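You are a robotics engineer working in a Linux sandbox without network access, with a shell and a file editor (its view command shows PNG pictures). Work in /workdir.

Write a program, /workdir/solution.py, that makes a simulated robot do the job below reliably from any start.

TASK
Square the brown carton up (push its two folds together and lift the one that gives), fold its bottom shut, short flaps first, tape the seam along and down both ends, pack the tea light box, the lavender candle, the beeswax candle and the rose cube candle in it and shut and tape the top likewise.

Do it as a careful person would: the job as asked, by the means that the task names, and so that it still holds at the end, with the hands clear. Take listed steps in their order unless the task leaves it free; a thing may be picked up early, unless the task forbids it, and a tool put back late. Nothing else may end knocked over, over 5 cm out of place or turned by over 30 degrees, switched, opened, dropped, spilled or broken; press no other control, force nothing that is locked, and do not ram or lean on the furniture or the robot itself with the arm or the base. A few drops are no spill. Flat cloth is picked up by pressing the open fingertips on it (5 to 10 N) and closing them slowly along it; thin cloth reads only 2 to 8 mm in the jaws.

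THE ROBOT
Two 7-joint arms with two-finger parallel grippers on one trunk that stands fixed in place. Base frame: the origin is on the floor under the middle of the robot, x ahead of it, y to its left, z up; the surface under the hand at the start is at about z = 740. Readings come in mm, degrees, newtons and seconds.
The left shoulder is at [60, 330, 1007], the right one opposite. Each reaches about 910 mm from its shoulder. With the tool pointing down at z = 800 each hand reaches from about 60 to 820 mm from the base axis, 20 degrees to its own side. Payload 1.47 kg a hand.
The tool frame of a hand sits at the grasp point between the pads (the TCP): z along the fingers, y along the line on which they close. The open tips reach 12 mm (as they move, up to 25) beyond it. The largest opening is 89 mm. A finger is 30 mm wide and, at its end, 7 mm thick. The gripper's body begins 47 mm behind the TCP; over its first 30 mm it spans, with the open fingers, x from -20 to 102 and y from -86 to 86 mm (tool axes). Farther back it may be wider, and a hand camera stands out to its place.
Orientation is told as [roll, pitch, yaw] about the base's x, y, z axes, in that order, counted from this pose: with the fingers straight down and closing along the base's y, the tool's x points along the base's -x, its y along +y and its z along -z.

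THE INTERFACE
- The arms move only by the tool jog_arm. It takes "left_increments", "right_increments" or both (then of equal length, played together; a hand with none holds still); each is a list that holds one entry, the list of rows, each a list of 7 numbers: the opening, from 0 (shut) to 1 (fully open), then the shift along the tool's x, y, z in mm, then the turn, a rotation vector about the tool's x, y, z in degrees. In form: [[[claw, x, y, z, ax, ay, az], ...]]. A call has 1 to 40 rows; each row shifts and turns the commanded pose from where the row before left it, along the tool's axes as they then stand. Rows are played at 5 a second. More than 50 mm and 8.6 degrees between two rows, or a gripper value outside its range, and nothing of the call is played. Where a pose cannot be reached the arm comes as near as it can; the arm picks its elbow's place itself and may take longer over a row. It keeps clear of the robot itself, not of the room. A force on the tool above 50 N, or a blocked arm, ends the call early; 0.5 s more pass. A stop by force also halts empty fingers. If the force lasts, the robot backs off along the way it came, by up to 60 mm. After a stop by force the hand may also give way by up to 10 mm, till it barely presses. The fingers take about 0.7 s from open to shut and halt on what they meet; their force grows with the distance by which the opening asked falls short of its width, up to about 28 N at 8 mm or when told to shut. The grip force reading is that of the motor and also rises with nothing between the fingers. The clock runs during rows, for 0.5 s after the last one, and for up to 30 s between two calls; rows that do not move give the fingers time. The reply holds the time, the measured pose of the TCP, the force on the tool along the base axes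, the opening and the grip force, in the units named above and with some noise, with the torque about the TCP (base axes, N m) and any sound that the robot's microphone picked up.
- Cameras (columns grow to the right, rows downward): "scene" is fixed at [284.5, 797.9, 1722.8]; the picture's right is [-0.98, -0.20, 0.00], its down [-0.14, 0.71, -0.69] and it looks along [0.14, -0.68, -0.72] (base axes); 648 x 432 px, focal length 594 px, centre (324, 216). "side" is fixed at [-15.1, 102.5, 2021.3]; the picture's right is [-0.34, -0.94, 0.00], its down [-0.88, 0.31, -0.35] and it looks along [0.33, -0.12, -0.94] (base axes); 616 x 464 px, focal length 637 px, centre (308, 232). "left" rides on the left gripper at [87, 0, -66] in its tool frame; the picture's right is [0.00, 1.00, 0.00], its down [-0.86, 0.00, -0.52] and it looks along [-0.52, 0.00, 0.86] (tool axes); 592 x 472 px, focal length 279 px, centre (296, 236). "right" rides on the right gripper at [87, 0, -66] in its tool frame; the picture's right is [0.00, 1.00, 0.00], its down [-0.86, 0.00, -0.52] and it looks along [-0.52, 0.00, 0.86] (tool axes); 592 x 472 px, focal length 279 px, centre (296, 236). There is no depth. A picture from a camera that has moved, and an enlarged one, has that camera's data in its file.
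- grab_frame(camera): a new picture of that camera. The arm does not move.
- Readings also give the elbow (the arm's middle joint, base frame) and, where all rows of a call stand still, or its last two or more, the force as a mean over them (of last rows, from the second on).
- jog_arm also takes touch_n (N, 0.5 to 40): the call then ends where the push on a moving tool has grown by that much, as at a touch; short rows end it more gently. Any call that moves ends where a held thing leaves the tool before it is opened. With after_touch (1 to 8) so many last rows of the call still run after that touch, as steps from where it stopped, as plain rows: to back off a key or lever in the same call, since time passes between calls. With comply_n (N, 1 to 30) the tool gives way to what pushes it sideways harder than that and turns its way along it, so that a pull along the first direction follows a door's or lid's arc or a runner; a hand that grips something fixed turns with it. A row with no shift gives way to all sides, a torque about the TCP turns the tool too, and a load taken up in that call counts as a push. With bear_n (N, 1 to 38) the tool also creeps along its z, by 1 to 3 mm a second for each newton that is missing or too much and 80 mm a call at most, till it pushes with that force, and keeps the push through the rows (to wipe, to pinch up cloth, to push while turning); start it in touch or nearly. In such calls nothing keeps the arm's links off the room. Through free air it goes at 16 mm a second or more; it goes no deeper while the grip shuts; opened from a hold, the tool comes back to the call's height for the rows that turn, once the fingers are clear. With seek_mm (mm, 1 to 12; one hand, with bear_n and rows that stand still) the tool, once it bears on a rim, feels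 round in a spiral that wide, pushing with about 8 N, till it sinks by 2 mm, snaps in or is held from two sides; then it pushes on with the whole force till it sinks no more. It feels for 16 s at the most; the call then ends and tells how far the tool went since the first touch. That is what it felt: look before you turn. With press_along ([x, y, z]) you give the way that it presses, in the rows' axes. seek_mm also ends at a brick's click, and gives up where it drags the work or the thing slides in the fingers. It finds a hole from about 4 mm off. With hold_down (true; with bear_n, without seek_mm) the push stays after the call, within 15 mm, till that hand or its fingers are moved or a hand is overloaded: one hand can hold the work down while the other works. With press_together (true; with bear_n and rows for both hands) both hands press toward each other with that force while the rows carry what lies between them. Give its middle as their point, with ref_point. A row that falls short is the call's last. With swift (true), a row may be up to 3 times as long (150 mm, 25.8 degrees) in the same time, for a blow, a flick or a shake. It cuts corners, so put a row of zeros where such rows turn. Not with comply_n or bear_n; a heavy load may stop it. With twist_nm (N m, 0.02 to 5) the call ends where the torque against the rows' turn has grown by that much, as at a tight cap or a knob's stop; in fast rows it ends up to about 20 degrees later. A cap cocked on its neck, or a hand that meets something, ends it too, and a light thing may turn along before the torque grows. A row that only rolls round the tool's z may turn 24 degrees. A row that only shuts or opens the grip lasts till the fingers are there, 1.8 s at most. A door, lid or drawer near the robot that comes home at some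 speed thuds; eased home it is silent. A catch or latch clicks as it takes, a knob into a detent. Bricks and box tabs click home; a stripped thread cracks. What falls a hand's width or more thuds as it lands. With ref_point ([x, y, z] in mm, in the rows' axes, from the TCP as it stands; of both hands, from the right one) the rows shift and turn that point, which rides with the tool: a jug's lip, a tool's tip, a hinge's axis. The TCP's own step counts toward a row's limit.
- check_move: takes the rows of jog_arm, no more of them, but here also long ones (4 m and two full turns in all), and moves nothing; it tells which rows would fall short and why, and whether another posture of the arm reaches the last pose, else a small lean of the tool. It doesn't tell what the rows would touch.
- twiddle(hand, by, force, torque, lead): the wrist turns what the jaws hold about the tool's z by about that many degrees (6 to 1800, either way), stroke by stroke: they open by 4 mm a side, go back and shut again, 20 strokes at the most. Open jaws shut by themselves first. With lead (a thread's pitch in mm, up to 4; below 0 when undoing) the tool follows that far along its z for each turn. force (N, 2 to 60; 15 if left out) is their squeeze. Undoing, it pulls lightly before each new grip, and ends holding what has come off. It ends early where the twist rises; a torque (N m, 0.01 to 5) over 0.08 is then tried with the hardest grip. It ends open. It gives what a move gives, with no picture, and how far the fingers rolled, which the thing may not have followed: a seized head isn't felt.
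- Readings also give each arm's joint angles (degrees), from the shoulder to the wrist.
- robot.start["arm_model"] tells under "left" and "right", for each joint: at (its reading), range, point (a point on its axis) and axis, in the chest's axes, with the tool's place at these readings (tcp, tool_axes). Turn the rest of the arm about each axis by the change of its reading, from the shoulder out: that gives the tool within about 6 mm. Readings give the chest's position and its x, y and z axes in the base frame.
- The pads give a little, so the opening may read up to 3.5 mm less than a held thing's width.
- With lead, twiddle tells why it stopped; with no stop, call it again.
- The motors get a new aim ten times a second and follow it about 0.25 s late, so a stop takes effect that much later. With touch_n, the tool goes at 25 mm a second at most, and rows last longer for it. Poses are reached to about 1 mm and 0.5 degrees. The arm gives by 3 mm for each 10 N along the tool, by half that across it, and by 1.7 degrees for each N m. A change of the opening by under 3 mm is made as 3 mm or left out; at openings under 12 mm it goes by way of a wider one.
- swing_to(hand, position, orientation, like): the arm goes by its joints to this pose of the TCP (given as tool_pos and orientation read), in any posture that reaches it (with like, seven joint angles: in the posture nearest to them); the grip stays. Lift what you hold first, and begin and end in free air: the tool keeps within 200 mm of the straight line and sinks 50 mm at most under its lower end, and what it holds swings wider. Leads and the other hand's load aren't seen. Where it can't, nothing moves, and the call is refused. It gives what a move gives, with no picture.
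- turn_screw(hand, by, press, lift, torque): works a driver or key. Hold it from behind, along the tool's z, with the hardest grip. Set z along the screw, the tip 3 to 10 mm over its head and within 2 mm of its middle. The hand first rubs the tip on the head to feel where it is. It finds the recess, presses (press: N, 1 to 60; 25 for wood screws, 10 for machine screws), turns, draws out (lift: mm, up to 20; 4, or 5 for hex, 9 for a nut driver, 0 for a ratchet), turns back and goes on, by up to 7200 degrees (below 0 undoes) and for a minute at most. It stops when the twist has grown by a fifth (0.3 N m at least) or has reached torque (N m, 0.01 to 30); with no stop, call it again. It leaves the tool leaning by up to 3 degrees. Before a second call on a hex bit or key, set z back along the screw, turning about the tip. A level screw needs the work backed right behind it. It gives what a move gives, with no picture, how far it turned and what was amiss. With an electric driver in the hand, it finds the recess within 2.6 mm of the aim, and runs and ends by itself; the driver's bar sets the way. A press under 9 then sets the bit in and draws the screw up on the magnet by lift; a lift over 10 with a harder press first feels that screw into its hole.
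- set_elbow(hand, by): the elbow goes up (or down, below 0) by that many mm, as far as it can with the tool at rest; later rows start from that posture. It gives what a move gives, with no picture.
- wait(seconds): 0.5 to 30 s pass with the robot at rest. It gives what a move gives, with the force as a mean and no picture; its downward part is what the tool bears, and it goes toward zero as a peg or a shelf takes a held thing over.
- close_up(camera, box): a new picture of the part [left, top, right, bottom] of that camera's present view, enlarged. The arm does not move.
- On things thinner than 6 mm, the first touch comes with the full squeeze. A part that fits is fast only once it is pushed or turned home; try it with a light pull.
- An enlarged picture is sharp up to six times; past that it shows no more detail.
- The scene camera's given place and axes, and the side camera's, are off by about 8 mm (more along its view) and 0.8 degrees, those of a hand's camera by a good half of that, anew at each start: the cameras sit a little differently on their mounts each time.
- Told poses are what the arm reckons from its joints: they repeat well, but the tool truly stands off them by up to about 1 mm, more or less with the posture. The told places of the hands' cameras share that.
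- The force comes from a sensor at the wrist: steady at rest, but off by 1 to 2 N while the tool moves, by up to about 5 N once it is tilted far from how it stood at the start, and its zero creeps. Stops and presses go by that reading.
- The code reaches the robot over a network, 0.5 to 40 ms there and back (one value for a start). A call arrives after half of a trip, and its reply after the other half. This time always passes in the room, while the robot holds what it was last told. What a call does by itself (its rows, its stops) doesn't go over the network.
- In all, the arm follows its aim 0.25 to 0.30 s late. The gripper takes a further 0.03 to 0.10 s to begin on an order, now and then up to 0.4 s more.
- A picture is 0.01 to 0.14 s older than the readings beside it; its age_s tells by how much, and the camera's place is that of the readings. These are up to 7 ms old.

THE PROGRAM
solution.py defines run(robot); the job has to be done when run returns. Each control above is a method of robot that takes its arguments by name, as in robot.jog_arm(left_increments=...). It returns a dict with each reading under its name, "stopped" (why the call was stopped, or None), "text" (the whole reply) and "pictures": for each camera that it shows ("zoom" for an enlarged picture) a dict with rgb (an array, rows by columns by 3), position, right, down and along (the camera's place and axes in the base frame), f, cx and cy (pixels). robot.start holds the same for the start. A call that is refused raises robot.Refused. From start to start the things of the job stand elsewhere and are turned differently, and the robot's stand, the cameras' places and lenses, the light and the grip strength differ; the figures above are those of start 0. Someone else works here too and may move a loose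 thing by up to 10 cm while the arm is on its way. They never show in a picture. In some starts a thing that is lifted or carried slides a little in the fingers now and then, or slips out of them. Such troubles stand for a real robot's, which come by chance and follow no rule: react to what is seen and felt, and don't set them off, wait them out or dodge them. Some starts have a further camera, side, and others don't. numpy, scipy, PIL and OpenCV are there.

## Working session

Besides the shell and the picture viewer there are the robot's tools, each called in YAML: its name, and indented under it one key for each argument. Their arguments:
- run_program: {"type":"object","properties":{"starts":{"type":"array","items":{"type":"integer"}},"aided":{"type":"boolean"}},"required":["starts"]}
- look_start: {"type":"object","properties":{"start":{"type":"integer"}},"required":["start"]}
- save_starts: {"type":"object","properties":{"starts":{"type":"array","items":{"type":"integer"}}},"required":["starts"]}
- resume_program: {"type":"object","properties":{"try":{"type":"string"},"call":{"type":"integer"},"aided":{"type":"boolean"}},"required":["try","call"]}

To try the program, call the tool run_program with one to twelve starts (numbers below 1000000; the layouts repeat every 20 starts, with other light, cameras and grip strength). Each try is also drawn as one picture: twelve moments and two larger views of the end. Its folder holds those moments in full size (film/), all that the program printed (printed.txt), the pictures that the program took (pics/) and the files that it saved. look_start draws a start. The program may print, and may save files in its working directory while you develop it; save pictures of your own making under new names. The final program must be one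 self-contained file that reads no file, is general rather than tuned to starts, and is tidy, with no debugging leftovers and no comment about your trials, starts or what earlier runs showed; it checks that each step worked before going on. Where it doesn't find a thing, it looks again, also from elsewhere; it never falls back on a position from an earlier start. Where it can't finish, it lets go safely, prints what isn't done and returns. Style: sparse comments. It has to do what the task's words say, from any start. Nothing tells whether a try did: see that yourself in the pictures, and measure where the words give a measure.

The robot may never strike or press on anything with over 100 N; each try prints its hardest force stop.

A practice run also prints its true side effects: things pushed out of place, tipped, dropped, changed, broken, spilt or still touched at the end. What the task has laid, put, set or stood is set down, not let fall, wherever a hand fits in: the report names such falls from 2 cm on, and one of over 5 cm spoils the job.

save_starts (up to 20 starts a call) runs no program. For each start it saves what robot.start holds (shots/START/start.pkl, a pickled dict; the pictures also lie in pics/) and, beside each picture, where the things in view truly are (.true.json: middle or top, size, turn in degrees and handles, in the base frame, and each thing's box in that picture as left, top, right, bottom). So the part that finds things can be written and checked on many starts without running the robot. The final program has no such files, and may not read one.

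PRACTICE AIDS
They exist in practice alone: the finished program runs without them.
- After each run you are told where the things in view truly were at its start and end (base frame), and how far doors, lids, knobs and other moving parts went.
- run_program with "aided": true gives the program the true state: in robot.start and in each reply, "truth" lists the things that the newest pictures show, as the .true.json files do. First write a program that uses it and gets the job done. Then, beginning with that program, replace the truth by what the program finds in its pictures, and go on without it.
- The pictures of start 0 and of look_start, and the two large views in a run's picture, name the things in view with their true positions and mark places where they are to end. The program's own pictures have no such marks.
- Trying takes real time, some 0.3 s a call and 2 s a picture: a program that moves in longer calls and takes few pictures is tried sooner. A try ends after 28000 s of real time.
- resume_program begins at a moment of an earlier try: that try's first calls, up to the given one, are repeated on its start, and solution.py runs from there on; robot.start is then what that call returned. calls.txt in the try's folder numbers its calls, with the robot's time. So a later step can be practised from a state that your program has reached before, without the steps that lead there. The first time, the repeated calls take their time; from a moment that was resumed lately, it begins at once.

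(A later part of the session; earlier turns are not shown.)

```bash
cd /workdir; sed -n 1,340p src/40_job.py
```

```text
# ---------------------------------------------------------------- the job

# Heights of the left and right fingertips at the two folds, counted from the creases, in the order that they are tried.
KEYS = ((0.4, 0.4), (-0.4, 1.0), (1.2, 0.0), (-1.1, 1.6))
# Place in the carton (along, across) and the hand's roll and tilt there. The ends are filled first, while there is room.
SLOTS = {"tea": (-68, 8, 26, 12), "rose": (70, -22, -26, 5), "lavender": (6, 30, 0, 20), "beeswax": (-2, -31, 0, 4)}
# Marks of the roller: along the seam, above the top, and the gun's lean.
TAIL = 45.0
TAPING = ((-145, 95, -10), (-132, -TAIL, -10), (-110, -TAIL, -10), (-110, 12, -10), (-35, 12, 0), (40, 12, 20),
          (40, 12, 52), (110, 12, 52), (110, -TAIL, 52), (110, -TAIL, 35), (122, 20, 45))
WAY_BACK = ((100, 28, 45), (41, 28, 45), (40, 28, 20), (-35, 50, 0), TAPING[0])


class Job(Bench):
    def __init__(self, robot):
        super().__init__(robot)
        self.gun_grip, self.keys, self.pressure, self.ends, self.mishaps = GUN_GRIP, list(KEYS), 1.0, 1, 0

    def steps(self):
        def shut(end):
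            return [(f"fold the {end}'s short flaps", self.fold_short), (f"fold the {end}'s long flaps", self.fold_long),
                    (f"tape the {end}", self.tape)]

        return [("square the carton up", self.square), ("turn its bottom up", lambda: self.turn_over(-90)),
                *shut("bottom"), ("turn it upright", lambda: self.turn_over(-270)), ("open its top wide", self.spread_long),
                *[(f"pack the {name}", functools.partial(self.pack, name)) for name in SLOTS],
                *shut("top"), ("put the tape gun back", self.finish)]

    def attempt(self, step):
        """Do a step, taking stock anew after each mishap; returns whether it is done."""
        for self.mishaps in range(6):
            try:
                if self.mishaps or self.table is None:
                    self.take_stock()
                self.make_room()
                step()
                return True
            except (Trouble, self.body.robot.Refused) as trouble:
                print("Trouble:", trouble)
                if self.held:
                    break
        return False

    def give_up(self):
        """Put back whatever is still held and take the hands away, as far as the arms allow."""
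        for hand in sorted(HANDS, key=lambda hand: hand in self.held):
            try:
                if hand in self.held:
                    p, R = self.taken_at
                    self.push(self.body.path(hand).over(p + Z * 60, R, floor=lambda *pose: TABLE + 420, speed=120))
                    self.touch_down(hand, 3, p, beyond=7)
                    self.release(hand, self.held[hand] + 20)
                self.retire(hand)
            except (Trouble, self.body.robot.Refused) as trouble:
                print("Trouble:", trouble)

    def clear_away(self):
        for thing in self.intruders():
            if thing.name == "gun":
                self.shift_gun(self.free_spot(thing, ["right"]))
            else:
                self.shift_good(self.free_spot(thing, ["left"], ["right"]))

    def make_room(self):
        """Move loose things out of the way, and a squared carton to where it is worked on."""
        self.clear_away()
        if self.box.shear >= SQUARE and self.box.apart(self.station) > 25:
            self.handle(self.box.but().adopt(self.station))
            self.clear_away()

    # ------------------------------------------------------------ squaring

    def feel_table(self, hand):
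        """Lower the fingertips onto the table; returns how much higher it reads than expected."""
        body = self.body
        start = body.aim[hand][0]
        if not body.play(body.path(hand).by(-Z * 14, speed=5), touch_n=2.0):
            raise Trouble("the table is not felt")
        p, R = body.pose(hand)
        rise = p[2] - against(Z * TABLE, Z, R, body.opening(hand))[0][2]
        if rise > 3:
            raise Trouble("a fingertip has come down on something")
        self.push(body.path(hand).to(start, speed=30).rest(1))
        body.tare(hand)
        return rise

    def slide_flat(self, goal):
        """Slide the flat carton along under the fingertips of both hands."""
        box = self.box
        inset = np.clip(reach("right", box.at(115, 0)) - 590, 0, 50)

        def press(f, height):
            def stage(hand):
                out = -level(box.yaw + f * (goal.yaw - box.yaw)) * SIDE[hand]
                point = box.p + f * (goal.p - box.p) + out * (80 + inset * SIDE[hand]) + Z * height
                return against(point, Z, leaning(out, out, 8), 60.0)
            return stage

        self.gather(press(0, 25), press(1, 10))
        height = 13
        while sum(self.body.force(hand)[2] for hand in HANDS) < 14 and height > 4:
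            height -= 1.5
            self.both(press(0, height), speed=15)
        note(f"slide {height} {self.body.force('left')} {self.body.force('right')}")
        self.both(*[press(f, height) for f in (0.25, 0.5, 0.75, 1)], speed=25)
        self.both(press(1, 30), speed=25)
        self.bed = box.adopt(goal).but()

    def square(self):
        """Stop the left fold with one hand, and with the other lead the right one up and over, so that it stays."""
        body, box = self.body, self.box
        if box.shear >= SQUARE:
            return
        if box.apart(self.bed) > 15:
            self.slide_flat(self.bed)

        def fold(angle):
            before, after = np.interp([box.shear, angle], [30, 80], [0, 65])
            return box.at(after - before - LONG - SHORT * cos(box.shear), 0)

        def mark(hand, angle):
            u = box.u
            if hand == "right":
                R = leaning(u, u, 6)
                point = fold(angle) + u * 2 * LONG + Z * CARD + 2 * SHORT * (u * cos(angle) + Z * sin(angle))
                return point - R @ vec(-15, 0, tip(60)), R, 60.0
            tilt = np.clip(angle - 48, 5, 50)
            R = leaning(box.v, -u, tilt)
            point = fold(angle) - u * CARD * sin(angle) + Z * max(CARD, 1 + 14 * sin(tilt))
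            return point - 7 * (u * cos(tilt) + Z * sin(tilt)) - R[:, 2] * tip(0), R, 0.0

        def beside(gap, *rises):
            def stage(hand):
                p, R, opening = mark(hand, box.shear)
                return p - box.u * SIDE[hand] * gap + Z * rises[HANDS.index(hand)], R, opening
            return stage

        def lag(hand, angle):
            return (body.pose(hand)[0] - mark(hand, angle)[0]) @ box.u

        def swing(start, end, force, hands=HANDS):
            """Lead the lifted fold round its hinge with a thrust along the rising wall; returns the slack between the hands."""
            along = box.u * cos(start) + Z * sin(start)
            extra = np.clip((force - body.force("right") @ along) * np.interp(start, [20, 80], [0.55, 0.35]), -12, 12)
            paths = [body.path(hand) for hand in hands]
            for path in paths:
                before = path.p - mark(path.hand, start)[0]
                if path.hand == "right":
                    after = turn(box.v, start - end) @ before - along * extra
                else:
                    after = before * max(cos(end), 0.2) / max(cos(start), 0.2) + box.u * extra * cos(start)
                for f in np.linspace(0.2, 1, 5):
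                    p, R, _ = mark(path.hand, start + f * (end - start))
                    path.row(p + f * after + (1 - f) * before, R)
            self.push(*[path.rest(2) for path in paths])
            note(f"sq {end} F={body.force('right') @ (box.u * cos(end) + Z * sin(end)):.1f} du={lag('right', end) - lag('left', end):.1f} dz={(body.pose('right')[0] - mark('right', end)[0])[2]:.1f} {(body.pose('left')[0] - mark('left', end)[0])[2]:.1f} {state()}", end in (22, 60, 97, 133))
            return lag("right", end) - lag("left", end)

        def prise():
            self.both(beside(7, 5, 2))
            body.tare(*HANDS)
            rises = [self.feel_table(hand) + key for hand, key in zip(HANDS, self.keys[0])]
            self.both(beside(7, *rises), beside(-5, *rises), speed=15)
            note(f"folds {np.array(rises)} {lag('left', 2):.1f} {lag('right', 2):.1f}")
            if abs(lag("right", 2) - lag("left", 2)) > 6:
                self.both(beside(10, *rises))
                raise Trouble("the folds are not felt")
            box.place(box.at(lag("left", 2), 0), box.yaw)
            tight = swing(2, 2, 24)
            swing(2, 8, 24)
            swing(8, 14, 22)
            if swing(14, 22, 18) < tight + 3:
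                swing(22, 30, 11)
                return
            swing(22, 22, 30)
            if swing(22, 30, 30) > tight + 5:
                swing(30, 16, 14)
                swing(16, 2, 8)
                self.both(beside(10, *rises), speed=20)
                self.keys.append(self.keys.pop(0))
                raise Trouble("the fold does not give")
            swing(30, 30, 12)

        self.gather(beside(7, 70, 70), *[functools.partial(mark, angle=a) for a in (box.shear, 60, 97)],
                    lookout=beside(7, 150, 150))
        self.doubts = [{"shear": shear} for shear in (2, 20, 40, 60, 90)]
        if box.shear < 10:
            prise()
        else:
            self.both(beside(7, 0, 20))
            self.both(beside(-3, 0, 8), beside(-3, 0, -2), speed=15)
        for start, end in itertools.pairwise(np.linspace(30 if box.shear < 10 else box.shear, 90, 7)):
            swing(start, end, 10 if start < 70 else 12)
        swing(90, 97, 12)
        swing(97, 97, 12)
        away = body.path("left").by(-box.u * 12, speed=10)
        self.push(away.by(Z * 165 - box.u * 60, R=leaning(box.v, -box.u, 35)))
        for step in ((97, 104, 9), (104, 111, 7), (111, 118, 5), (118, 125, 4), (125, 133, 4)):
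            swing(*step, ["right"])
        body.wait(10)
        path = body.path("right")
        ahead = path.p - mark("right", 133)[0]
        for back in range(1, 44):
            path.row(mark("right", 133 - back)[0] + ahead + Z * back / 10)
        self.push(path.by(Z * 50))
        box.place(fold(90) + box.u * (LONG - 15), box.yaw).shear = 90
        measure_shear(box, self.inspect(60))
        note(f"squared {box.shear} {error(box)} {state()}")
        self.doubts = []
        if box.shear < SQUARE:
            raise Trouble("the carton does not stay square")

    # ------------------------------------------------------------ handling the box with both hands

    def handle(self, goal):
        """Take the box between its end walls, turn it about its length as far as the goal is, and set it down there."""
        body, box = self.body, self.box
        sweep = goal.pitch - box.pitch
        pitches, top = ({"left": 25, "right": 56}, 150) if sweep else ({"left": -15, "right": -10}, box.waist() + 70)
        count = int(max(abs(sweep) / 5, abs(goal.yaw - box.yaw) / 4, 2))

        def hold(f, height, gap):
            def stage(hand):
                u = level(box.yaw + f * (goal.yaw - box.yaw))
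                out, pitch = -u * SIDE[hand], turn(u, pitches[hand] + f * sweep)
                point = box.p + f * (goal.p - box.p) + Z * height + out * (LONG + CARD + gap) - pitch @ Z * 15 * sin(22)
                return against(point, out, pitch @ leaning(out, out, 22), 53.0 - 7 * SIDE[hand])
            return stage

        def carry(gap):
            return [hold(f, top, gap) for f in np.linspace(0, 1, count + 1)] + [hold(1, goal.waist() + 12, gap)]

        def squeeze():
            return (body.force("right") - body.force("left")) @ unit(body.aim["right"][0] - body.aim["left"][0]) / 2

        def set_down(f, height, gap):
            self.both(hold(f, height, gap), speed=20)
            self.both(hold(f, height, 3), speed=10)
            self.both(hold(f, height, 18), hold(f, height + 20, 30))

        start, gap = box.waist(), -1.5
        self.gather(hold(0, start + 20, 30), hold(0, start, 0), *carry(0), hold(1, goal.waist(), -3),
                    hold(1, goal.waist() + 20, 30))
        self.both(hold(0, start, 18), speed=100)
        self.doubts = [{"pitch": goal.pitch}]
        wanted = 5 + 0.7 * sum(name not in self.loose for name in GOODS)
        try:
            self.both(hold(0, start, gap), speed=25)
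            while squeeze() < wanted:
                gap -= min(2.5, 0.45 * (wanted + 2 - squeeze()))
                if gap < -11:
                    raise Trouble("the carton is not felt between the hands")
                self.both(hold(0, start, gap), speed=25)
            note(f"squeeze {gap:.1f} {squeeze():.1f} {state()}")
            self.both(*carry(gap), speed=80)
        except Trouble:
            p, R = body.aim["right"]
            stages = carry(gap)[:-1]
            misses = [np.linalg.norm(stage("right")[0] - p) + 300 * np.abs(stage("right")[1] - R).max() for stage in stages]
            self.both(*stages[max(np.argmin(misses) - 1, 0)::-1], hold(0, start + 12, gap))
            set_down(0, start, gap)
            raise
        note(f"carried {squeeze():.1f} {state()}")
        set_down(1, goal.waist(), gap)
        self.box, self.doubts = goal, [{"pitch": box.pitch}]
        self.inspect()
        self.doubts = []

    def turn_over(self, pitch):
        while self.box.pitch > pitch:
            self.handle(self.box.but(pitch=self.box.pitch - 90).adopt(self.station))

    # ------------------------------------------------------------ flaps

    def check_flaps(self, which, expected, low, high):
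        """Look at these upper flaps after bending them; returns their angles."""
        box = self.box
        setattr(box, box.upper_end(), tuple(expected if k in which else a for k, a in enumerate(box.upper_flaps())))
        angles = measure_flaps(box, self.inspect(), which, low, high)
        note(f"flaps {angles} {state(True)}")
        return angles

    def fold_short(self):
        box = self.box

        def press(angle, gap=0.0):
            def stage(hand):
                out = -box.u * SIDE[hand]
                normal = out * cos(angle) + Z * sin(angle)
                lever = np.interp(angle, [0, 30, 68, 100], [50, 42, 38, 44])
                point = box.p + out * LONG + Z * (box.rim() - 4) + lever * (Z * cos(angle) - out * sin(angle))
                return against(point + normal * (CARD + gap), normal, leaning(out, out, 22), 0.0)
            return stage

        self.gather(press(0, 28), press(135))
        self.both(*[press(a) for a in (0, 5, 10, 15)], speed=25)
        self.both(*[press(a) for a in range(20, 156, 5)])
        note(f"short {state(True)}")
        self.body.wait(12 + 3 * self.mishaps)
        self.both(*[press(a) for a in range(150, 60, -6)], press(60, 30))
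        box.shear = 90
        if min(self.check_flaps((1, 3), 90, 0, 112)) < 83 - self.mishaps:
            raise Trouble("a short flap does not stay down")

    def at_long_flaps(self, across, above, facing, splay=0.4):
        """Stage with a fingertip's corner on either side of the box, placed from the flap's hinge."""
        box = self.box

        def stage(hand):
            out, aside = box.v * SIDE[hand], -box.u * SIDE[hand]
            R = leaning(aside, unit(aside + splay * out), 43)
            corner = vec(15, 7 * facing * np.sign(out @ R[:, 1]), tip(0))
            return box.p + out * (SHORT + across) + Z * (box.rim() + above) - R @ corner, R, 0.0
        return stage

    def spread_long(self):
        def press(angle, gap=0.0):
            lever = np.interp(angle, [0, 60], [52, 46])
            return self.at_long_flaps(lever * sin(angle) - gap * cos(angle), lever * cos(angle) + gap * sin(angle) + 2, 1)

        self.gather(self.at_long_flaps(-22, 87, 1), press(0, 22), press(128))
        self.both(press(0, 22))
        self.both(*[press(a) for a in (0, 5, 10, 15)], speed=25)
        self.both(*[press(a) for a in range(20, 129, 6)])
        note(f"spread {state(True)}")
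        self.body.wait(8)
        self.both(*[press(a) for a in range(120, 30, -10)], press(35, 30))
        if max(self.check_flaps((0, 2), -74, -100, 0)) > -55:
            raise Trouble("a long flap does not stay open")

    def fold_long(self):
        def press(angle, gap=0.0):
            if angle < 0:
                return self.at_long_flaps(CARD + gap - FLAP * sin(angle), FLAP * cos(angle) - 18, -1, 0.4 + 0.3 * sin(angle))
            lever, off = np.interp(angle, [0, 70], [47, 43]), CARD + gap
            return self.at_long_flaps(off * cos(angle) - lever * sin(angle), lever * cos(angle) + off * sin(angle), -1)

        start = -90 if min(self.box.upper_flaps()) < -15 else 0
```

```bash
cd /workdir; sed -n 341,649p src/40_job.py
```

```text
        self.gather(press(start, 25 + start / 7), press(0), press(90))
        self.both(*[press(a) for a in range(start, 16, 5)], speed=25)
        self.both(*[press(a) for a in range(20, 91, 5)])
        note(f"long {state(True)}")
        self.body.wait(8)
        self.both(*[press(a) for a in range(80, 10, -10)], press(20, 30))
        if min(self.check_flaps((0, 2), 42, -30, 80)) < 23:
            raise Trouble("a long flap does not stay bent")

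    def beside_seam(self, height):
        box = self.box
        R = tool_axes(box.u * 0.58 - box.v * 0.5 - Z * 0.64, box.u)
        corner = vec(*(np.sign(-R[2, :2]) * (15, 7)), tip(0))
        return box.at(-70, 58, box.rim() + height) - R @ corner, R, 0.0

    def hold_shut(self):
        """With a finger of the left hand on each long flap, shut them and hold the box down."""
        body, box = self.body, self.box
        R = leaning(box.u, -box.u, 30)

        def press(angle, gap=0.0):
            opening = min(SPAN, 2 * (SHORT - 48 * sin(angle) + CARD * cos(angle)))
            return against(box.at(-50, 0, box.rim() + 48 * cos(angle) + CARD * sin(angle) + gap), Z, R, opening)

        self.push(self.travel("left", *press(30, 70)).rest(2))
        self.follow(box, [self.eyes.view("left")], 12)
        self.push(body.path("left").to(*press(30, 30)).rest(1))
        body.tare("left")
        path = body.path("left")
        for angle in range(30, 91, 4):
            path.to(*press(angle), speed=50)
        self.push(path.by(-Z * 3).rest(2))
        self.bear("left", -Z, 22, 0.35)
        note(f"held {body.pose('left')[0] - press(90)[0]} {state(True)}")
        if abs(body.pose("left")[0][2] - press(90)[0][2]) > 9:
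            raise Trouble("the long flaps do not lie flat")

    def hold_aside(self):
        """Make way for the roller and hold the box down beside the seam."""
        body = self.body
        self.push(body.path("left").by(Z * 15, speed=20).by(Z * 15).to(*self.beside_seam(27)).by(-Z * 15).rest(2))
        body.tare("left")
        self.push(body.path("left").by(-Z * 13, speed=20).rest(2))
        self.bear("left", -Z, 22, 0.45)

    # ------------------------------------------------------------ the tape gun

    def gun_hold(self, place):
        at, R = self.gun_grip
        return place.p + place.axes @ at, place.axes @ R

    def check_gun(self):
        self.gun_grip = gun_grip(self.eyes.view("right"), *self.body.pose("right"), self.gun_grip)
        note(f"   true grip {gun_true(self)}")

    def take_gun(self, grip, onward):
        gun, self.gun_grip = self.loose["gun"], grip
        p, R = self.gun_hold(gun)
        self.park(*HANDS)
        self.body.unwind("left")
        self.body.limber([self.tour("right", (p + Z * 100, R), (p, R), (p + Z * 70, R), (onward, R))])
        self.grasp("right", gun, self.gun_hold, 21, 21)

    def put_gun(self, place):
        body = self.body
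        p, R = self.gun_hold(place)
        self.push(body.path("right").to(p + Z * 70, R, speed=120).rest(2))
        self.check_gun()
        p, R = self.gun_hold(place)
        self.push(body.path("right").to(p + Z * 22, R, speed=60).rest(1))
        height = self.touch_down("right", 3, p, beyond=7)
        self.release("right", 50)
        self.loose["gun"].adopt(place)
        self.taken = None
        note(f"gun down {height:.1f} {error(place)}")

    def shift_gun(self, place):
        self.take_gun((GUN_GRIP[0], leaning(X, -X, 12)), place.at(*GUN_GRIP[0]))
        self.put_gun(place)

    def gun_pose(self, along, rise, lean):
        """Pose of the right hand that puts the roller at a mark."""
        box = self.box
        nose = box.u * sin(lean) - Z * cos(lean)
        axes = np.column_stack([nose, np.cross(-box.v, nose), -box.v])
        at, R = self.gun_grip
        return box.at(-along, 0, box.rim() + CARD / 2 + rise) + axes @ (at - ROLLER), axes @ R, 0.0

    def roller_mark(self):
        box, (p, R), (at, held) = self.box, self.body.pose("right"), self.gun_grip
        axes = R @ held.T
        u, _, z = box.local(p + axes @ (ROLLER - at))
        return vec(-u, z - box.rim() - CARD / 2, heading((-axes[2, 0], axes[:, 0] @ box.u)))

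    def gun_room(self, postures):
        """How near the carried gun comes to the carton, the table and the robot in these postures."""
        p, R, joints, _ = self.body.chain["right"].forward(postures)
        balls = p[:, None] + (GUN_BALLS[:, :3] - GUN_GRIP[0]) @ GUN_GRIP[1] @ R.transpose(0, 2, 1)
        arm = np.concatenate([np.linspace(joints[:, i], joints[:, k], 6, axis=1) for i, k in ((1, 3), (3, 5))], 1)
        gaps = [np.linalg.norm(balls[:, :, None] - arm[:, None], axis=3).min(2) - 65,
                np.maximum(balls[..., 0] - 170, balls[..., 2] - 1100),
                np.maximum(self.box.gap(balls), balls[..., 2] - TABLE - self.box.height()),
                balls[..., 2] - TABLE - self.table.height(balls, GUN_BALLS[:, 3])]
        return np.min(gaps - GUN_BALLS[:, 3])

    def taping_posture(self):
        """The posture to tape from that has the most play and is safe to get to."""
        chain, now = self.body.chain["right"], self.body.joints("right")
        path = Path("right", *self.gun_pose(*TAPING[0]))
        starts = chain.postures(path.p, path.R)
        for mark in TAPING:
            path.to(*self.gun_pose(*mark))
        margins = np.minimum(chain.rehearse(starts.copy(), path.rows), [self.gun_room(np.linspace(now, q, 20)) for q in starts])
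        if not len(starts) or margins.max() < 0:
            raise Trouble("the tape gun cannot be brought to the carton")
        best = np.argmax(np.where(margins < 0, -np.inf, margins - np.abs(starts - now).max(1) / 20))
        note(f"glide {now} {starts[best]} {margins[best]:.0f}")
        return starts[best]

    def roll(self, *marks, speed=35.0):
        path = self.body.path("right")
        for mark in marks:
            path.to(*self.gun_pose(*mark), speed=speed)
        self.push(path.rest(2))

    def lay(self, toward, force, *marks):
        """Roll through marks on one face of the box, pressing with that force; returns the last one as commanded."""
        direction, force = -self.box.u * toward[0] + Z * toward[1], force * self.pressure
        offset = np.zeros(3)
        for mark in marks:
            give = 1.25 if toward[0] else np.interp(mark[2], [0, 52], [0.38, 0.6])
            for _ in range(8):
                self.roll(mark + offset, speed=30)
                missing = force + self.body.force("right") @ direction
                if toward[0]:
                    offset[1] = np.clip(offset[1] + mark[1] - self.roller_mark()[1], -6, 6)
                if abs(missing) < 0.15 * force:
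                    break
                offset[:2] += vec(*toward) * np.clip(missing * give, -5, 5)
            else:
                raise Trouble("the roller does not meet the carton")
        note(f"  lay {marks[-1] + offset} {self.roller_mark()} F {self.body.force('right') @ direction:.1f}")
        return marks[-1] + offset

    def run_seam(self):
        """Roll the tape up one end, along the top and down the other end, and cut it there."""
        body = self.body
        self.roll((-132, -TAIL, -10), speed=90)
        self.check_gun()
        body.tare("right")
        wall = self.lay((1, 0), 5.5, (-108, -TAIL, -10), (-108, -28, -10), (-108, -10, -10))[0]
        self.roll((wall - 2, 0, -10), (wall - 2, 12, -10), (wall, 17, -10), (wall + 10, 17, -10), speed=20)
        rise = self.lay((0, -1), 8, (wall + 14, 10, -10), (-35, 10, 0))[1]
        self.hold_aside()
        rise = self.lay((0, -1), 8, (-35, rise, 0), (0, rise, 10), (40, rise, 20))[1]
        self.roll(*[(40, rise + 8, lean) for lean in range(20, 53, 4)], speed=70)
        self.check_gun()
        body.tare("right")
        rise = self.lay((0, -1), 7, (40, 9, 52), (65, 9, 52), (90, 9, 52))[1]
        sag = self.roller_mark()[1] - 12
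        self.roll((103, rise, 52), (107, rise - 4, 52), (107, sag - 12, 52), speed=20)
        wall, depth, _ = self.lay((-1, 0), 5.5, *[(103, sag - depth, 52) for depth in (16, 30, TAIL)])
        body.heard.clear()
        for lean in range(43, 33, -3):
            if "snap" not in body.heard:
                self.roll((wall, depth, lean))
        note(f"  cut {self.roller_mark()} {body.heard}")

    def lift_off(self):
        """Take the gun and the left hand off the box, from wherever they are."""
        along, rise, lean = self.roller_mark()
        if abs(along) > LONG and rise < 15:
            along, lean = np.sign(along) * max(abs(along), 122), 45 if along > 0 else lean
            self.roll((along, rise, lean))
        way = [(along, max(rise, 15 if along > LONG else 28), lean)] + [mark for mark in WAY_BACK[:-1] if mark[0] < along]
        self.roll(*way[:2], speed=70)
        self.body.push(self.body.path("left").by(Z * 12, speed=15).by(Z * 15 + self.box.v * 10))
        self.roll(*way[2:], TAPING[0], speed=140)
        self.park("left")

    def tape(self):
        body, box, gun = self.body, self.box, self.loose["gun"]
        aloft = vec(np.clip(gun.at(48, 0)[0], 540, 620), min(gun.at(48, 0)[1], -420), TABLE + 370)
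        self.take_gun(GUN_GRIP, aloft)
        self.push(body.path("right").to(aloft, speed=120).rest(2))
        posture = body.joints("right")
        try:
            body.glide("right", self.taping_posture())
            try:
                self.check_gun()
                self.hold_shut()
                self.run_seam()
                setattr(box, box.upper_end(), (90, 90, 90, 90))
            finally:
                self.lift_off()
        finally:
            body.glide("right", posture)
            if self.held:
                self.put_gun(gun.but())
        if bare_seam(box, self.inspect()) > 18:
            self.pressure += 0.25
            raise Trouble("the tape does not cover the seam and its ends")
        note(f"taped {state(True)}")

    # ------------------------------------------------------------ the goods

    def convey(self, good, tilts, way_down, leeway, play):
        """Take a good and set it down along way_down(grip), where grip gives the hand's pose on a good; returns the hand."""
        body, width = self.body, GOODS[good.name][1]

        def holding(place, spin, tilt):
            R = leaning(level(place.yaw + spin), -level(place.yaw + spin), tilt)
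            return place.at(0, 0, 25) - R[:, 2] * (tip(width) - 8), R

        def errand(hand, grip):
            (p, R), (points, turned) = grip(good), way_down(grip)
            path = self.travel(hand, p + Z * 90, R).to(p).over(points[0], turned, floor=self.laden)
            return path.to(points[-1]).over(*HOME[hand], floor=self.floor)

        def room(grip):
            points, R = way_down(grip)
            poses = [grip(good)] + [(points[-1], R)] * bool(self.box.gap(points[-1]))
            return min(12, *[self.room(*pose, width + 18, good) for pose in poses])

        def deliver(points, R, leeway):
            self.push(body.path(hand).over(points[0], R, floor=self.laden, speed=160).rest(2))
            if not self.box.gap(points[-1]):
                self.follow(self.box, [self.eyes.view(hand)], 10)
            self.push(body.path(hand).to(points[1], speed=120).rest(1))
            height = self.touch_down(hand, 2.5, *points[2:], beyond=6)
            note(f"down {good.name} {height:.1f} {body.opening(hand)}")
            if height > leeway:
                raise Trouble(f"the {good.name} does not go down into its place")
            self.release(hand, width + 9)
            self.push(body.path(hand).by(Z * (points[0] - body.aim[hand][0]), speed=120).rest(2))

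        grips = [functools.partial(holding, spin=spin, tilt=tilt) for spin in range(0, 360, good.period or 30) for tilt in tilts]
        rooms = [room(grip) for grip in grips]
        grips = sorted((grip for grip, gap in zip(grips, rooms) if gap > min(max(rooms) - 3, 5)), key=lambda grip: -grip(good)[1][0, 0])
        options = list(itertools.product(HANDS, grips))
        self.park(*HANDS)
        hand, grip = options[body.limber((errand(*option) for option in options), play)]
        across = -min(p[1] * SIDE[hand] for p in (good.p, way_down(grip)[0][-1]))
        if across > 30:
            self.push(body.path("left" if hand == "right" else "right").by(-Y * SIDE[hand] * (across - 20)))
        self.grasp(hand, good, grip, width, 4)
        p, R = grip(good)
        try:
            deliver(*way_down(grip), leeway)
        except Trouble:
            if self.held:
                deliver([p + Z * 90, p + Z * 35, p], R, np.inf)
            raise
        return hand

    def shift_good(self, place):
        def way_down(grip):
            p, R = grip(place)
            return [p + Z * 90, p + Z * 35, p], R

        good = self.loose[place.name]
        hand = self.convey(good, (0, 30), way_down, 25, 0)
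        good.adopt(self.follow(place, [self.eyes.view(hand)], 25))

    def pack(self, name):
        box, good = self.box, self.loose[name]
        along, across, roll, tilt = SLOTS[name]
        if len(self.loose) > len(GOODS):
            self.ends = 1 if reach("right", self.loose["tea"].p) < reach("right", self.loose["rose"].p) else -1
        along, roll = along * self.ends, roll * self.ends
        slot = good.but(p=box.at(along, across), yaw=box.yaw + 90, colour="packed " * (name == "beeswax") + name)
        inward, rolled = box.u * np.sign(roll), turn(box.v, roll)
        edge = slot.p + inward * GOODS[name][1] / 2

        def way_down(grip):
            p, R = grip(slot, spin=0)
            put = edge + rolled @ (p - edge) + Z * CARD * (2 if roll else 1)
            return [put + inward * 10 + Z * rise for rise in (190, 120, 12)] + [put], rolled @ R

        if not box.contains(good):
            try:
                hand = self.convey(good, [tilt], way_down, 19 if self.mishaps < 2 else 40, 5 + self.mishaps)
            except OutOfReach:
                self.shift_good(self.free_spot(good, HANDS))
                raise
            if fit(slot, [self.eyes.view(hand)], 24, 12) < LIKE:
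                self.follow(slot, self.inspect(), 60)
            note(f"packed {name} {box.local(slot.p)} {error(slot)}")
        del self.loose[name]

    def finish(self):
        gun, home = self.loose["gun"], self.gun_place
        places = [home.but(p=home.p + f * (gun.p - home.p)) for f in np.linspace(0, 1, 21)]
        place = next((place for place in places if self.box.gap(place.outline()).min() > 6
                      and self.room(*self.gun_hold(place), 50, gun) > 4), gun)
        if place.apart(gun) > 15:
            self.shift_gun(place)
        self.park(*HANDS)


def run(robot):
    job = Job(robot)
    steps = job.steps()
    for k, (_, step) in enumerate(steps):
        if not job.attempt(step):
            job.give_up()
            print("Not done:", "; ".join(name for name, _ in steps[k:]))
            return
    print("The carton is packed and taped.")
```

```bash
cd /workdir; cat src/25_eyes.py
```

```text
# ---------------------------------------------------------------- seeing

# Redness, yellowness and lightness from log RGB. Light thrown back by the wood leaves the first unchanged.
TONES = np.array([(1, -1.35, 0.35), (0, 1, -1), (0.3, 0.5, 0.2)], np.float32).T
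# Ranges of redness and yellowness, counted from the table's.
COLOURS = {"wood": (-0.04, 0.036, -0.14, 0.3), "carton": (0.038, 0.2, -0.36, 1.2), "roll": (0.05, 1.5, -0.75, 1.5),
           "gun": (0.12, 1.4, -0.55, 1.5), "hub": (0.52, 1.5, -0.75, 0.4), "tea": (-1.2, -0.2, -0.6, 0.3),
           "rose": (0.3, 0.72, -0.85, -0.25), "lavender": (0.25, 0.9, -1.6, -0.85), "beeswax": (-0.3, 0.0, 0.27, 1.3),
           "packed beeswax": (-0.3, 0.08, 0.06, 1.3)}
CELL = 5.0
GRID = np.stack(np.meshgrid(np.arange(100, 1050, CELL), np.arange(-750, 550, CELL), TABLE, indexing="ij"), -1)[:, :, 0]


def blur(image, sigma):
    return cv2.GaussianBlur(image.astype(np.float32), (0, 0), sigma)


class View:
    """A picture from a hand's camera."""

    def __init__(self, hand, picture, balls):
        self.hand, self.f = hand, picture["f"]
        self.centre = vec(picture["cx"], picture["cy"]) - 0.5
        self.told = np.array(picture["position"]), np.column_stack([picture[k] for k in ("right", "down", "along")])
        self.tone = np.log(blur(picture["rgb"], 0.8) + 4) @ TONES
        self.correct(np.zeros(6), np.zeros(2))
        rows, columns = self.tone.shape[:2]
        rays = self.rays(np.stack(np.meshgrid(np.arange(2, columns, 4), np.arange(2, rows, 4)), -1))
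        offsets, radii = balls[0] - self.eye, balls[1] + 6
        far = np.linalg.norm(offsets, axis=1) > radii + 12
        hidden = (rays @ offsets[far].T > np.sqrt((offsets[far] ** 2).sum(1) - radii[far] ** 2)).any(2)
        self.clear = cv2.resize(1 - hidden.astype(np.float32), (columns, rows))
        gx, gy = (cv2.Sobel(self.tone * np.float32([4, 1.5, 1]), -1, *d, scale=1 / 8) for d in ((1, 0), (0, 1)))
        xx, xy, yy = ((a * b).sum(2) for a, b in ((gx, gx), (gx, gy), (gy, gy)))
        self.edges = np.dstack([xx - yy, 2 * xy]) * (self.clear / (xx + yy + 0.06 ** 2) ** 0.8)[..., None]

    def correct(self, mount, wood):
        p, axes = self.told
        self.eye, self.axes, self.wood = p + axes @ mount[:3], axes @ from_rotvec(mount[3:]), wood

    def rays(self, pixels):
        rays = (pixels - self.centre) / self.f @ self.axes.T[:2] + self.axes[:, 2]
        return rays / np.linalg.norm(rays, axis=-1, keepdims=True)

    def hits(self, pixels, height):
        rays = self.rays(pixels)
        return self.eye + rays * (TABLE + height - self.eye[2]) / rays[:, 2:]

    def project(self, points):
        local = (points - self.eye) @ self.axes
        return self.centre + self.f * local[..., :2] / np.maximum(local[..., 2:], 1)

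    def sample(self, image, points):
        return cv2.remap(image, self.project(points).astype(np.float32), None, cv2.INTER_LINEAR)

    def mask(self, colour):
        red, yellow = np.moveaxis(blur(self.tone[..., :2], 1.0) - self.wood, 2, 0)
        a, b, c, d = COLOURS[colour]
        return (a < red) & (red < b) & (c < yellow) & (yellow < d)

    def shows(self, colour):
        """+1 where the picture has this colour, -1 where it has another, 0 where a hand is in the way."""
        return np.where(self.mask(colour), self.clear, -self.clear)


def shared_features(views):
    """For pairs of pictures: the pixels of the features that both show, and which of them lie on bare wood."""
    plane = np.stack(np.meshgrid(np.arange(150, 850, 1.0), np.arange(-600, 350, 1.0), TABLE + 5), -1)[:, :, 0]
    finder, features = cv2.SIFT_create(1500, contrastThreshold=0.01), []
    for view in views:
        light = view.sample(view.tone[..., 2].copy(), plane)
        valid = cv2.erode((view.sample(view.clear, plane) > 0.99).astype(np.uint8), np.ones((15, 15)))
        keys, codes = finder.detectAndCompute(np.clip(128 + 150 * (light - blur(light, 12)), 0, 255).astype(np.uint8), valid)
        if len(keys) > 10:
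            places = plane[0, 0] + np.array([(*key.pt, 0) for key in keys])
            features.append((view, places, codes, view.sample(blur(view.mask("wood"), 4), places[None])[0] > 0.9))
    for (a, places_a, codes_a, wood_a), (b, places_b, codes_b, wood_b) in itertools.combinations(features, 2):
        unlike = cdist(codes_a, codes_b) + 1e3 * (cdist(places_a, places_b) > 45)
        best, two = unlike.argmin(1), np.partition(unlike, 1, axis=1)
        good = (two[:, 0] < 0.7 * two[:, 1]) & (two[:, 0] < 250)
        yield a, a.project(places_a[good]), b, b.project(places_b[best[good]]), wood_a[good] & wood_b[best[good]]


def camera_mounts(views):
    """How the cameras truly sit on their hands: so that shared features meet, those of the wood at the table's height."""
    pairs = []
    for a, pixels_a, b, pixels_b, wood in shared_features(views):
        parallax = b.hits(pixels_b, 0) - b.hits(pixels_b, 1) - a.hits(pixels_a, 0) + a.hits(pixels_a, 1)
        length = np.linalg.norm(parallax, axis=1, keepdims=True)
        across, along = np.cross(parallax, Z) / length, parallax / length / np.hypot(1, length * np.where(wood, 1, 30)[:, None])
        pairs.append((a, pixels_a, b, pixels_b, np.where(wood, 0, 9)[:, None], np.array([across, along])))

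    def misses(x):
        for view in views:
            view.correct(x.reshape(2, 6)[HANDS.index(view.hand)], view.wood)
        gaps = [(ways * (a.hits(pixels_a, z) - b.hits(pixels_b, z))).sum(2).ravel() for a, pixels_a, b, pixels_b, z, ways in pairs]
        return np.concatenate(gaps + [x / spread])

    x, spread = np.zeros(12), np.repeat([6, 0.6, 6, 0.6], 3)
    for scale in (5, 2, 0.7):
        x = least_squares(misses, x, loss="cauchy", f_scale=scale, x_scale=spread).x
    note(f"mount {x} {(np.abs(misses(x)) < 1).sum()}")
    return dict(zip(HANDS, x.reshape(2, 6)))


def patch_clues(thing, views):
    """Per view: points in and around the thing's outline, their weights and the picture to weigh."""
    solids, clues = thing.solids(), []
    inner, outer = (np.vstack([solid.scatter(count // len(solids), margin) for solid in solids])
                    for count, margin in ((160, 0), (500, 16)))
    for view in views:
        eye = thing.local(view.eye)
        beside = outer[~np.any([solid.blocks(eye, eye + 3 * (outer - eye)) for solid in solids], 0)]
        weights = np.r_[np.full(len(inner), 0.5 / len(inner)), np.full(len(beside), -0.5 / max(len(beside), 1))]
        clues.append((view, np.vstack([inner, beside]), weights, blur(view.shows(thing.colour), 2)))
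    return clues


def edge_clues(thing, views, sigma, only=slice(None)):
    """Per view: points on the thing's visible edges, their directions and the picture's edges."""
    solids, points, ways, clues = thing.solids(), [], [], []
    for a, b in (edge for solid in solids[only] for edge in solid.edges):
        count = int(np.linalg.norm(b - a) / 6)
        points += [a + (b - a) * (k + 0.5) / count for k in range(count)]
        ways += [unit(b - a)] * count
    points, ways = np.array(points), np.array(ways)
    for view in views:
        eye = thing.local(view.eye)
        seen = ~np.any([solid.blocks(eye, points) for solid in solids], 0)
        here, ahead = (view.project(thing.p + q[seen] @ thing.axes.T) for q in (points, points + ways))
        dx, dy = (ahead - here).T
        weights = np.c_[dy * dy - dx * dx, -2 * dx * dy] / (dx * dx + dy * dy + 1e-3)[:, None]
        if seen.any():
            clues.append((view, points[seen], weights, blur(view.edges, sigma)))
    return clues


def search(thing, clues, reach, step, sweep, angle):
    """Move the thing to where the clues agree best; returns how well they do."""
    shifts = np.arange(-reach, reach + step / 2, step)
    shifts = np.stack(np.meshgrid(shifts, shifts, 0), -1).reshape(-1, 1, 3) + thing.p
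    yaws = thing.yaw + (np.arange(-sweep, sweep + angle / 2, angle) if thing.period else np.zeros(1))
    scores = np.zeros((len(yaws), len(shifts)))
    for view, points, weights, image in clues:
        for k, yaw in enumerate(yaws):
            scores[k] += view.sample(image, shifts + points @ turn(Z, yaw).T).reshape(len(shifts), -1) @ weights.ravel()
    k, i = np.unravel_index(scores.argmax(), scores.shape)
    thing.place(shifts[i, 0], yaws[k])
    return scores.max()


def likeness(thing, views):
    """From 0 to 1: how far the thing's colour fills its outline and ends there."""
    hits, seen = np.zeros((2, 2))
    for view, points, weights, image in patch_clues(thing, views):
        points = (thing.p + points @ thing.axes.T)[None]
        sides = np.array([weights > 0, weights < 0]) * weights
        hits += sides @ view.sample(image, points)[0]
        seen += np.abs(sides) @ view.sample(view.clear, points)[0]
    return np.mean(hits / np.maximum(seen, 0.35))


def vacated(thing, views):
    """Whether a picture shows bare wood where the thing should be."""
    return likeness(thing, views) < 0.3 and any(
        view.sample(view.shows("wood"), (thing.p + points[weights > 0] @ thing.axes.T)[None]).mean() > 0.3
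        for view, points, weights, _ in patch_clues(thing, views))


def fit(thing, views, reach, sweep):
    """Fit the thing's pose to the pictures, first by colour, then by edges; returns its likeness."""
    if reach > 20:
        search(thing, patch_clues(thing, views), reach, 8, min(sweep, thing.period / 2), 6)
    search(thing, patch_clues(thing, views), 12, 3, 6, 2)
    search(thing, edge_clues(thing, views, 1.5), 6, 1.5, 8 if thing.name in GOODS else 3, 1)
    search(thing, edge_clues(thing, views, 0.6), 1.6, 0.4, 1, 0.25)
    return likeness(thing, views)


def plan_view(views, colour, height):
    """For each cell of the table: how many views show this colour there, and how many show the cell."""
    cells = GRID + Z * height
    seen = sum(view.sample(view.clear, cells) for view in views)
    return (sum(view.sample(view.shows(colour), cells) for view in views) + seen) / 2, seen


def discover(thing, views):
    """Search the whole table for a thing; returns its likeness at the best place."""
    core = max(thing.bulk(), key=lambda solid: solid.half.prod())
    votes, seen = plan_view(views, "hub" if thing.name == "gun" else thing.name, core.middle[2] + 0.8 * core.half[2])
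    heat = blur(votes / (seen + 0.5), 0.6 * core.half[:2].min() / CELL)
    peaks = np.argwhere((heat == ndimage.maximum_filter(heat, 15)) & (heat > max(0.15, 0.5 * heat.max())))
    found = [(0.0, thing.p, thing.yaw)]
    for peak in sorted(map(tuple, peaks), key=lambda peak: -heat[peak])[:4]:
        near = best_views(views, GRID[peak])
        starts = [thing.but(p=GRID[peak] - turn(Z, yaw) @ core.middle, yaw=yaw)
                  for yaw in np.arange(-165, -164 + thing.period, 30)]
        best = max(starts, key=lambda start: search(start, patch_clues(start, near), 24, 8, 12, 6))
        found.append((fit(best, near, 24, 12), best.p, best.yaw))
    score, p, yaw = max(found, key=lambda entry: entry[0])
    thing.place(p, yaw)
    return score


def best_views(views, p):
    around = p + np.array([[level(a) * r for a in range(0, 360, 45) for r in (15, 50)]])
    return sorted(views, key=lambda view: -view.sample(view.clear, around).mean() ** 2 / np.linalg.norm(view.eye - p))[:4]


def wood_tone(views):
    """The commonest warm tone in these pictures."""
    tones = np.vstack([view.tone[::3, ::3, :2][view.clear[::3, ::3] > 0.9] for view in views])
    counts, reds, yellows = np.histogram2d(*tones.T, bins=(60, 40), range=((-0.3, 0.3), (0.25, 1.05)))
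    counts = blur(counts, 1.2)
    peaks = np.argwhere((counts == ndimage.maximum_filter(counts, 7)) & (counts > 0.2 * counts.max()))
    i, k = peaks[peaks[:, 1].argmax()]
    return np.median(tones[(np.abs(tones - (reds[i], yellows[k])) < (0.04, 0.1)).all(1)], 0)


def agreement(thing, clues):
    """How strong the pictures' edges are, on average, along the thing's."""
    total = sum((view.sample(image, (thing.p + points @ thing.axes.T)[None])[0] * weights).sum()
                for view, points, weights, image in clues)
    return total / (10 + sum(len(clue[1]) for clue in clues))


def measure_shear(box, views):
    tries = [box.but(shear=shear) for shear in box.shear + np.arange(-24, 25, 3.0) if shear > 0]
    best = max(tries, key=lambda other: search(other, edge_clues(other, views, 1.5), 10, 2, 1, 1))
    box.place(best.p, best.yaw).shear = best.shear


def measure_flaps(box, views, which, low, high):
    """Find the angles of these upper flaps; returns them."""
    end = box.upper_end()
    for k in which:
        panel = k + (4 if end == "bottom" else 8)
        angles = getattr(box, end)
        tries = [box.but(**{end: (*angles[:k], angle, *angles[k + 1:])}) for angle in range(low, high, 2)]
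        best = max(tries, key=lambda other: agreement(other, edge_clues(other, views, 1.0, slice(panel, panel + 1))))
        setattr(box, end, getattr(best, end))
    return [getattr(box, end)[k] for k in which]


def bare_seam(box, views):
    """How many millimetres of the upper seam and of its two ends show no tape."""
    top, across = box.rim() + CARD / 2, (-42, -13, 13, 42)
    places = [(u, top) for u in range(-90, 91, 6)] + [(u, top - d) for u in (-LONG - CARD, LONG + CARD) for d in range(10, 41, 6)]
    points = np.array([[box.at(u, v, z) for v in across] for u, z in places])
    contrast = np.zeros(len(points))
    for view in views:
        tones = view.sample(view.tone, points)[..., 1]
        eye, middles = box.local(view.eye), box.local(points[:, 1])
        seen = ~np.any([solid.blocks(eye, middles) for solid in box.solids()], 0) & (view.sample(view.clear, points).min(1) > 0.5)
        contrast = np.maximum(contrast, seen * (tones[:, 1:3].min(1) - tones[:, ::3].mean(1)))
    note(f"seam {np.sort(contrast * 100).astype(int)[[0, 1, 2, 3, 8, 20]]}")
    return 6 * int((contrast < 0.12).sum())


def gun_grip(view, p, R, guess):
    """The hand's pose in the axes of the gun that it holds, from the rims of the hub and of the roll."""
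    rays, radii = [], []
    for colour, radius in (("hub", 36.3), ("roll", 54.0)):
        mask = cv2.morphologyEx(view.mask(colour).astype(np.uint8), cv2.MORPH_OPEN, np.ones((5, 5)))
        rims = cv2.findContours(mask, cv2.RETR_EXTERNAL, cv2.CHAIN_APPROX_NONE)[0]
        if not rims or max(map(cv2.contourArea, rims)) < 0.2 * view.f ** 2:
            raise Trouble("the tape gun is not seen in the hand")
        rim = max(rims, key=cv2.contourArea)
        hull = cv2.convexHull(rim)
        rays += [view.rays(pixel) for pixel in rim[::4, 0].astype(float)
                 if pixel.min() > 3 and (colour == "roll" or cv2.pointPolygonTest(hull, pixel, True) < 2.5)]
        radii += [radius] * (len(rays) - len(radii))
    eye, rays, radii = (view.eye - p) @ R, np.array(rays) @ R, np.array(radii)

    def grip(x):
        return guess[0] + x[:3], turn(Y, x[3]) @ guess[1]

    def misses(x, used):
        at, axes = grip(x)
        start, ways = at + axes @ eye - HUB - Z * 24, rays @ axes.T
        hits = start - ways * start[2] / np.minimum(ways[:, 2:], -0.05)
        return np.r_[((np.linalg.norm(hits, axis=1) - radii) * 70 / start[2])[used], x / (30, 3, 10, 6)]

    fits = [least_squares(misses, (0, 0, 0, tilt), loss="soft_l1", f_scale=0.5, args=(radii < 40,)).x for tilt in (0, -15, 15)]
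    x = max(fits, key=lambda x: (np.abs(misses(x, radii > 0)) < 1).sum())
    on_rims = np.abs(misses(x, radii > 0)[:-4]) < 2.5
    x = least_squares(misses, x, loss="cauchy", f_scale=0.5, args=(on_rims,)).x
    if on_rims[radii < 40].mean() < 0.75:
        raise Trouble("the tape gun sits askew in the hand")
    note(f"gun grip {grip(x)[0]} {heading((-grip(x)[1][2, 2], grip(x)[1][0, 2])):.1f} {np.median(np.abs(misses(x, on_rims))):.2f} {on_rims[radii < 40].mean():.2f} {on_rims[radii > 40].sum()}")
    return grip(x)


class Table:
    """Distances, for each cell, to the table's edge, to other people's things and to the tall ones among them."""

    def __init__(self, views, things):
        votes, seen = plan_view(views, "wood", 0)
        free = ndimage.binary_opening((votes > 0.9) & (votes > 0.3 * seen), np.ones((3, 3)))
        own = np.min([thing.gap(GRID) for thing in things], 0) < 20
        labels = ndimage.label(free | own)[0]
        cells = np.argwhere(free & (labels == np.bincount(labels[free]).argmax()))[:, ::-1].astype(np.int32)
        top = cv2.fillConvexPoly(np.zeros(free.shape, np.uint8), cv2.convexHull(cells), 1) > 0
        for view in views:
            above = GRID + (view.eye - GRID) * 42 / (view.eye[2] - TABLE)
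            seen -= view.sample(view.clear, GRID) * (np.min([thing.distance(above) for thing in things], 0) < 12)
        clutter = ndimage.binary_opening(top & ~free & ~own & (seen > 0.9), np.ones((4, 4)))
        tall = np.maximum.accumulate(ndimage.binary_opening(top & ~free & ~own, np.ones((12, 30))) & (GRID[..., 0] > 500), 0)
        self.maps = {"edge": self.distances(~top), "clutter": self.distances(clutter), "tall": self.distances(tall)}

    @staticmethod
    def distances(mask):
        mask[-1] = True
        return CELL * (ndimage.distance_transform_edt(~mask) - ndimage.distance_transform_edt(mask))

    def gap(self, kind, points):
        cells = np.clip(np.rint((points - GRID[0, 0])[..., :2] / CELL).astype(int), 0, np.array(GRID.shape[:2]) - 1)
        return self.maps[kind][cells[..., 0], cells[..., 1]]

    def height(self, points, radii):
        """How high balls may meet other people's things; a tall one is a board that leans back."""
        return np.clip(2.2 * (radii - self.gap("tall", points)), 60, 275)


class Eyes:
    def __init__(self, body):
        self.body = body
        self.mount = {hand: np.zeros(6) for hand in HANDS}
        self.wood = {hand: np.zeros(2) for hand in HANDS}

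    def view(self, hand, reply=None):
        body = self.body
        picture = (reply or body.robot.grab_frame(camera=hand))["pictures"][hand]
        balls = zip(*[hand_balls(*body.pose(h), body.opening(h)) for h in HANDS])
        view = View(hand, picture, [np.concatenate(part) for part in balls])
        view.correct(self.mount[hand], self.wood[hand])
        return view

    def calibrate(self, views):
        self.wood = {hand: wood_tone([view for view in views if view.hand == hand]) for hand in HANDS}
        for view in views:
            view.wood = self.wood[view.hand]
        self.mount = camera_mounts(views)
        for view in views:
            view.correct(self.mount[view.hand], view.wood)
```

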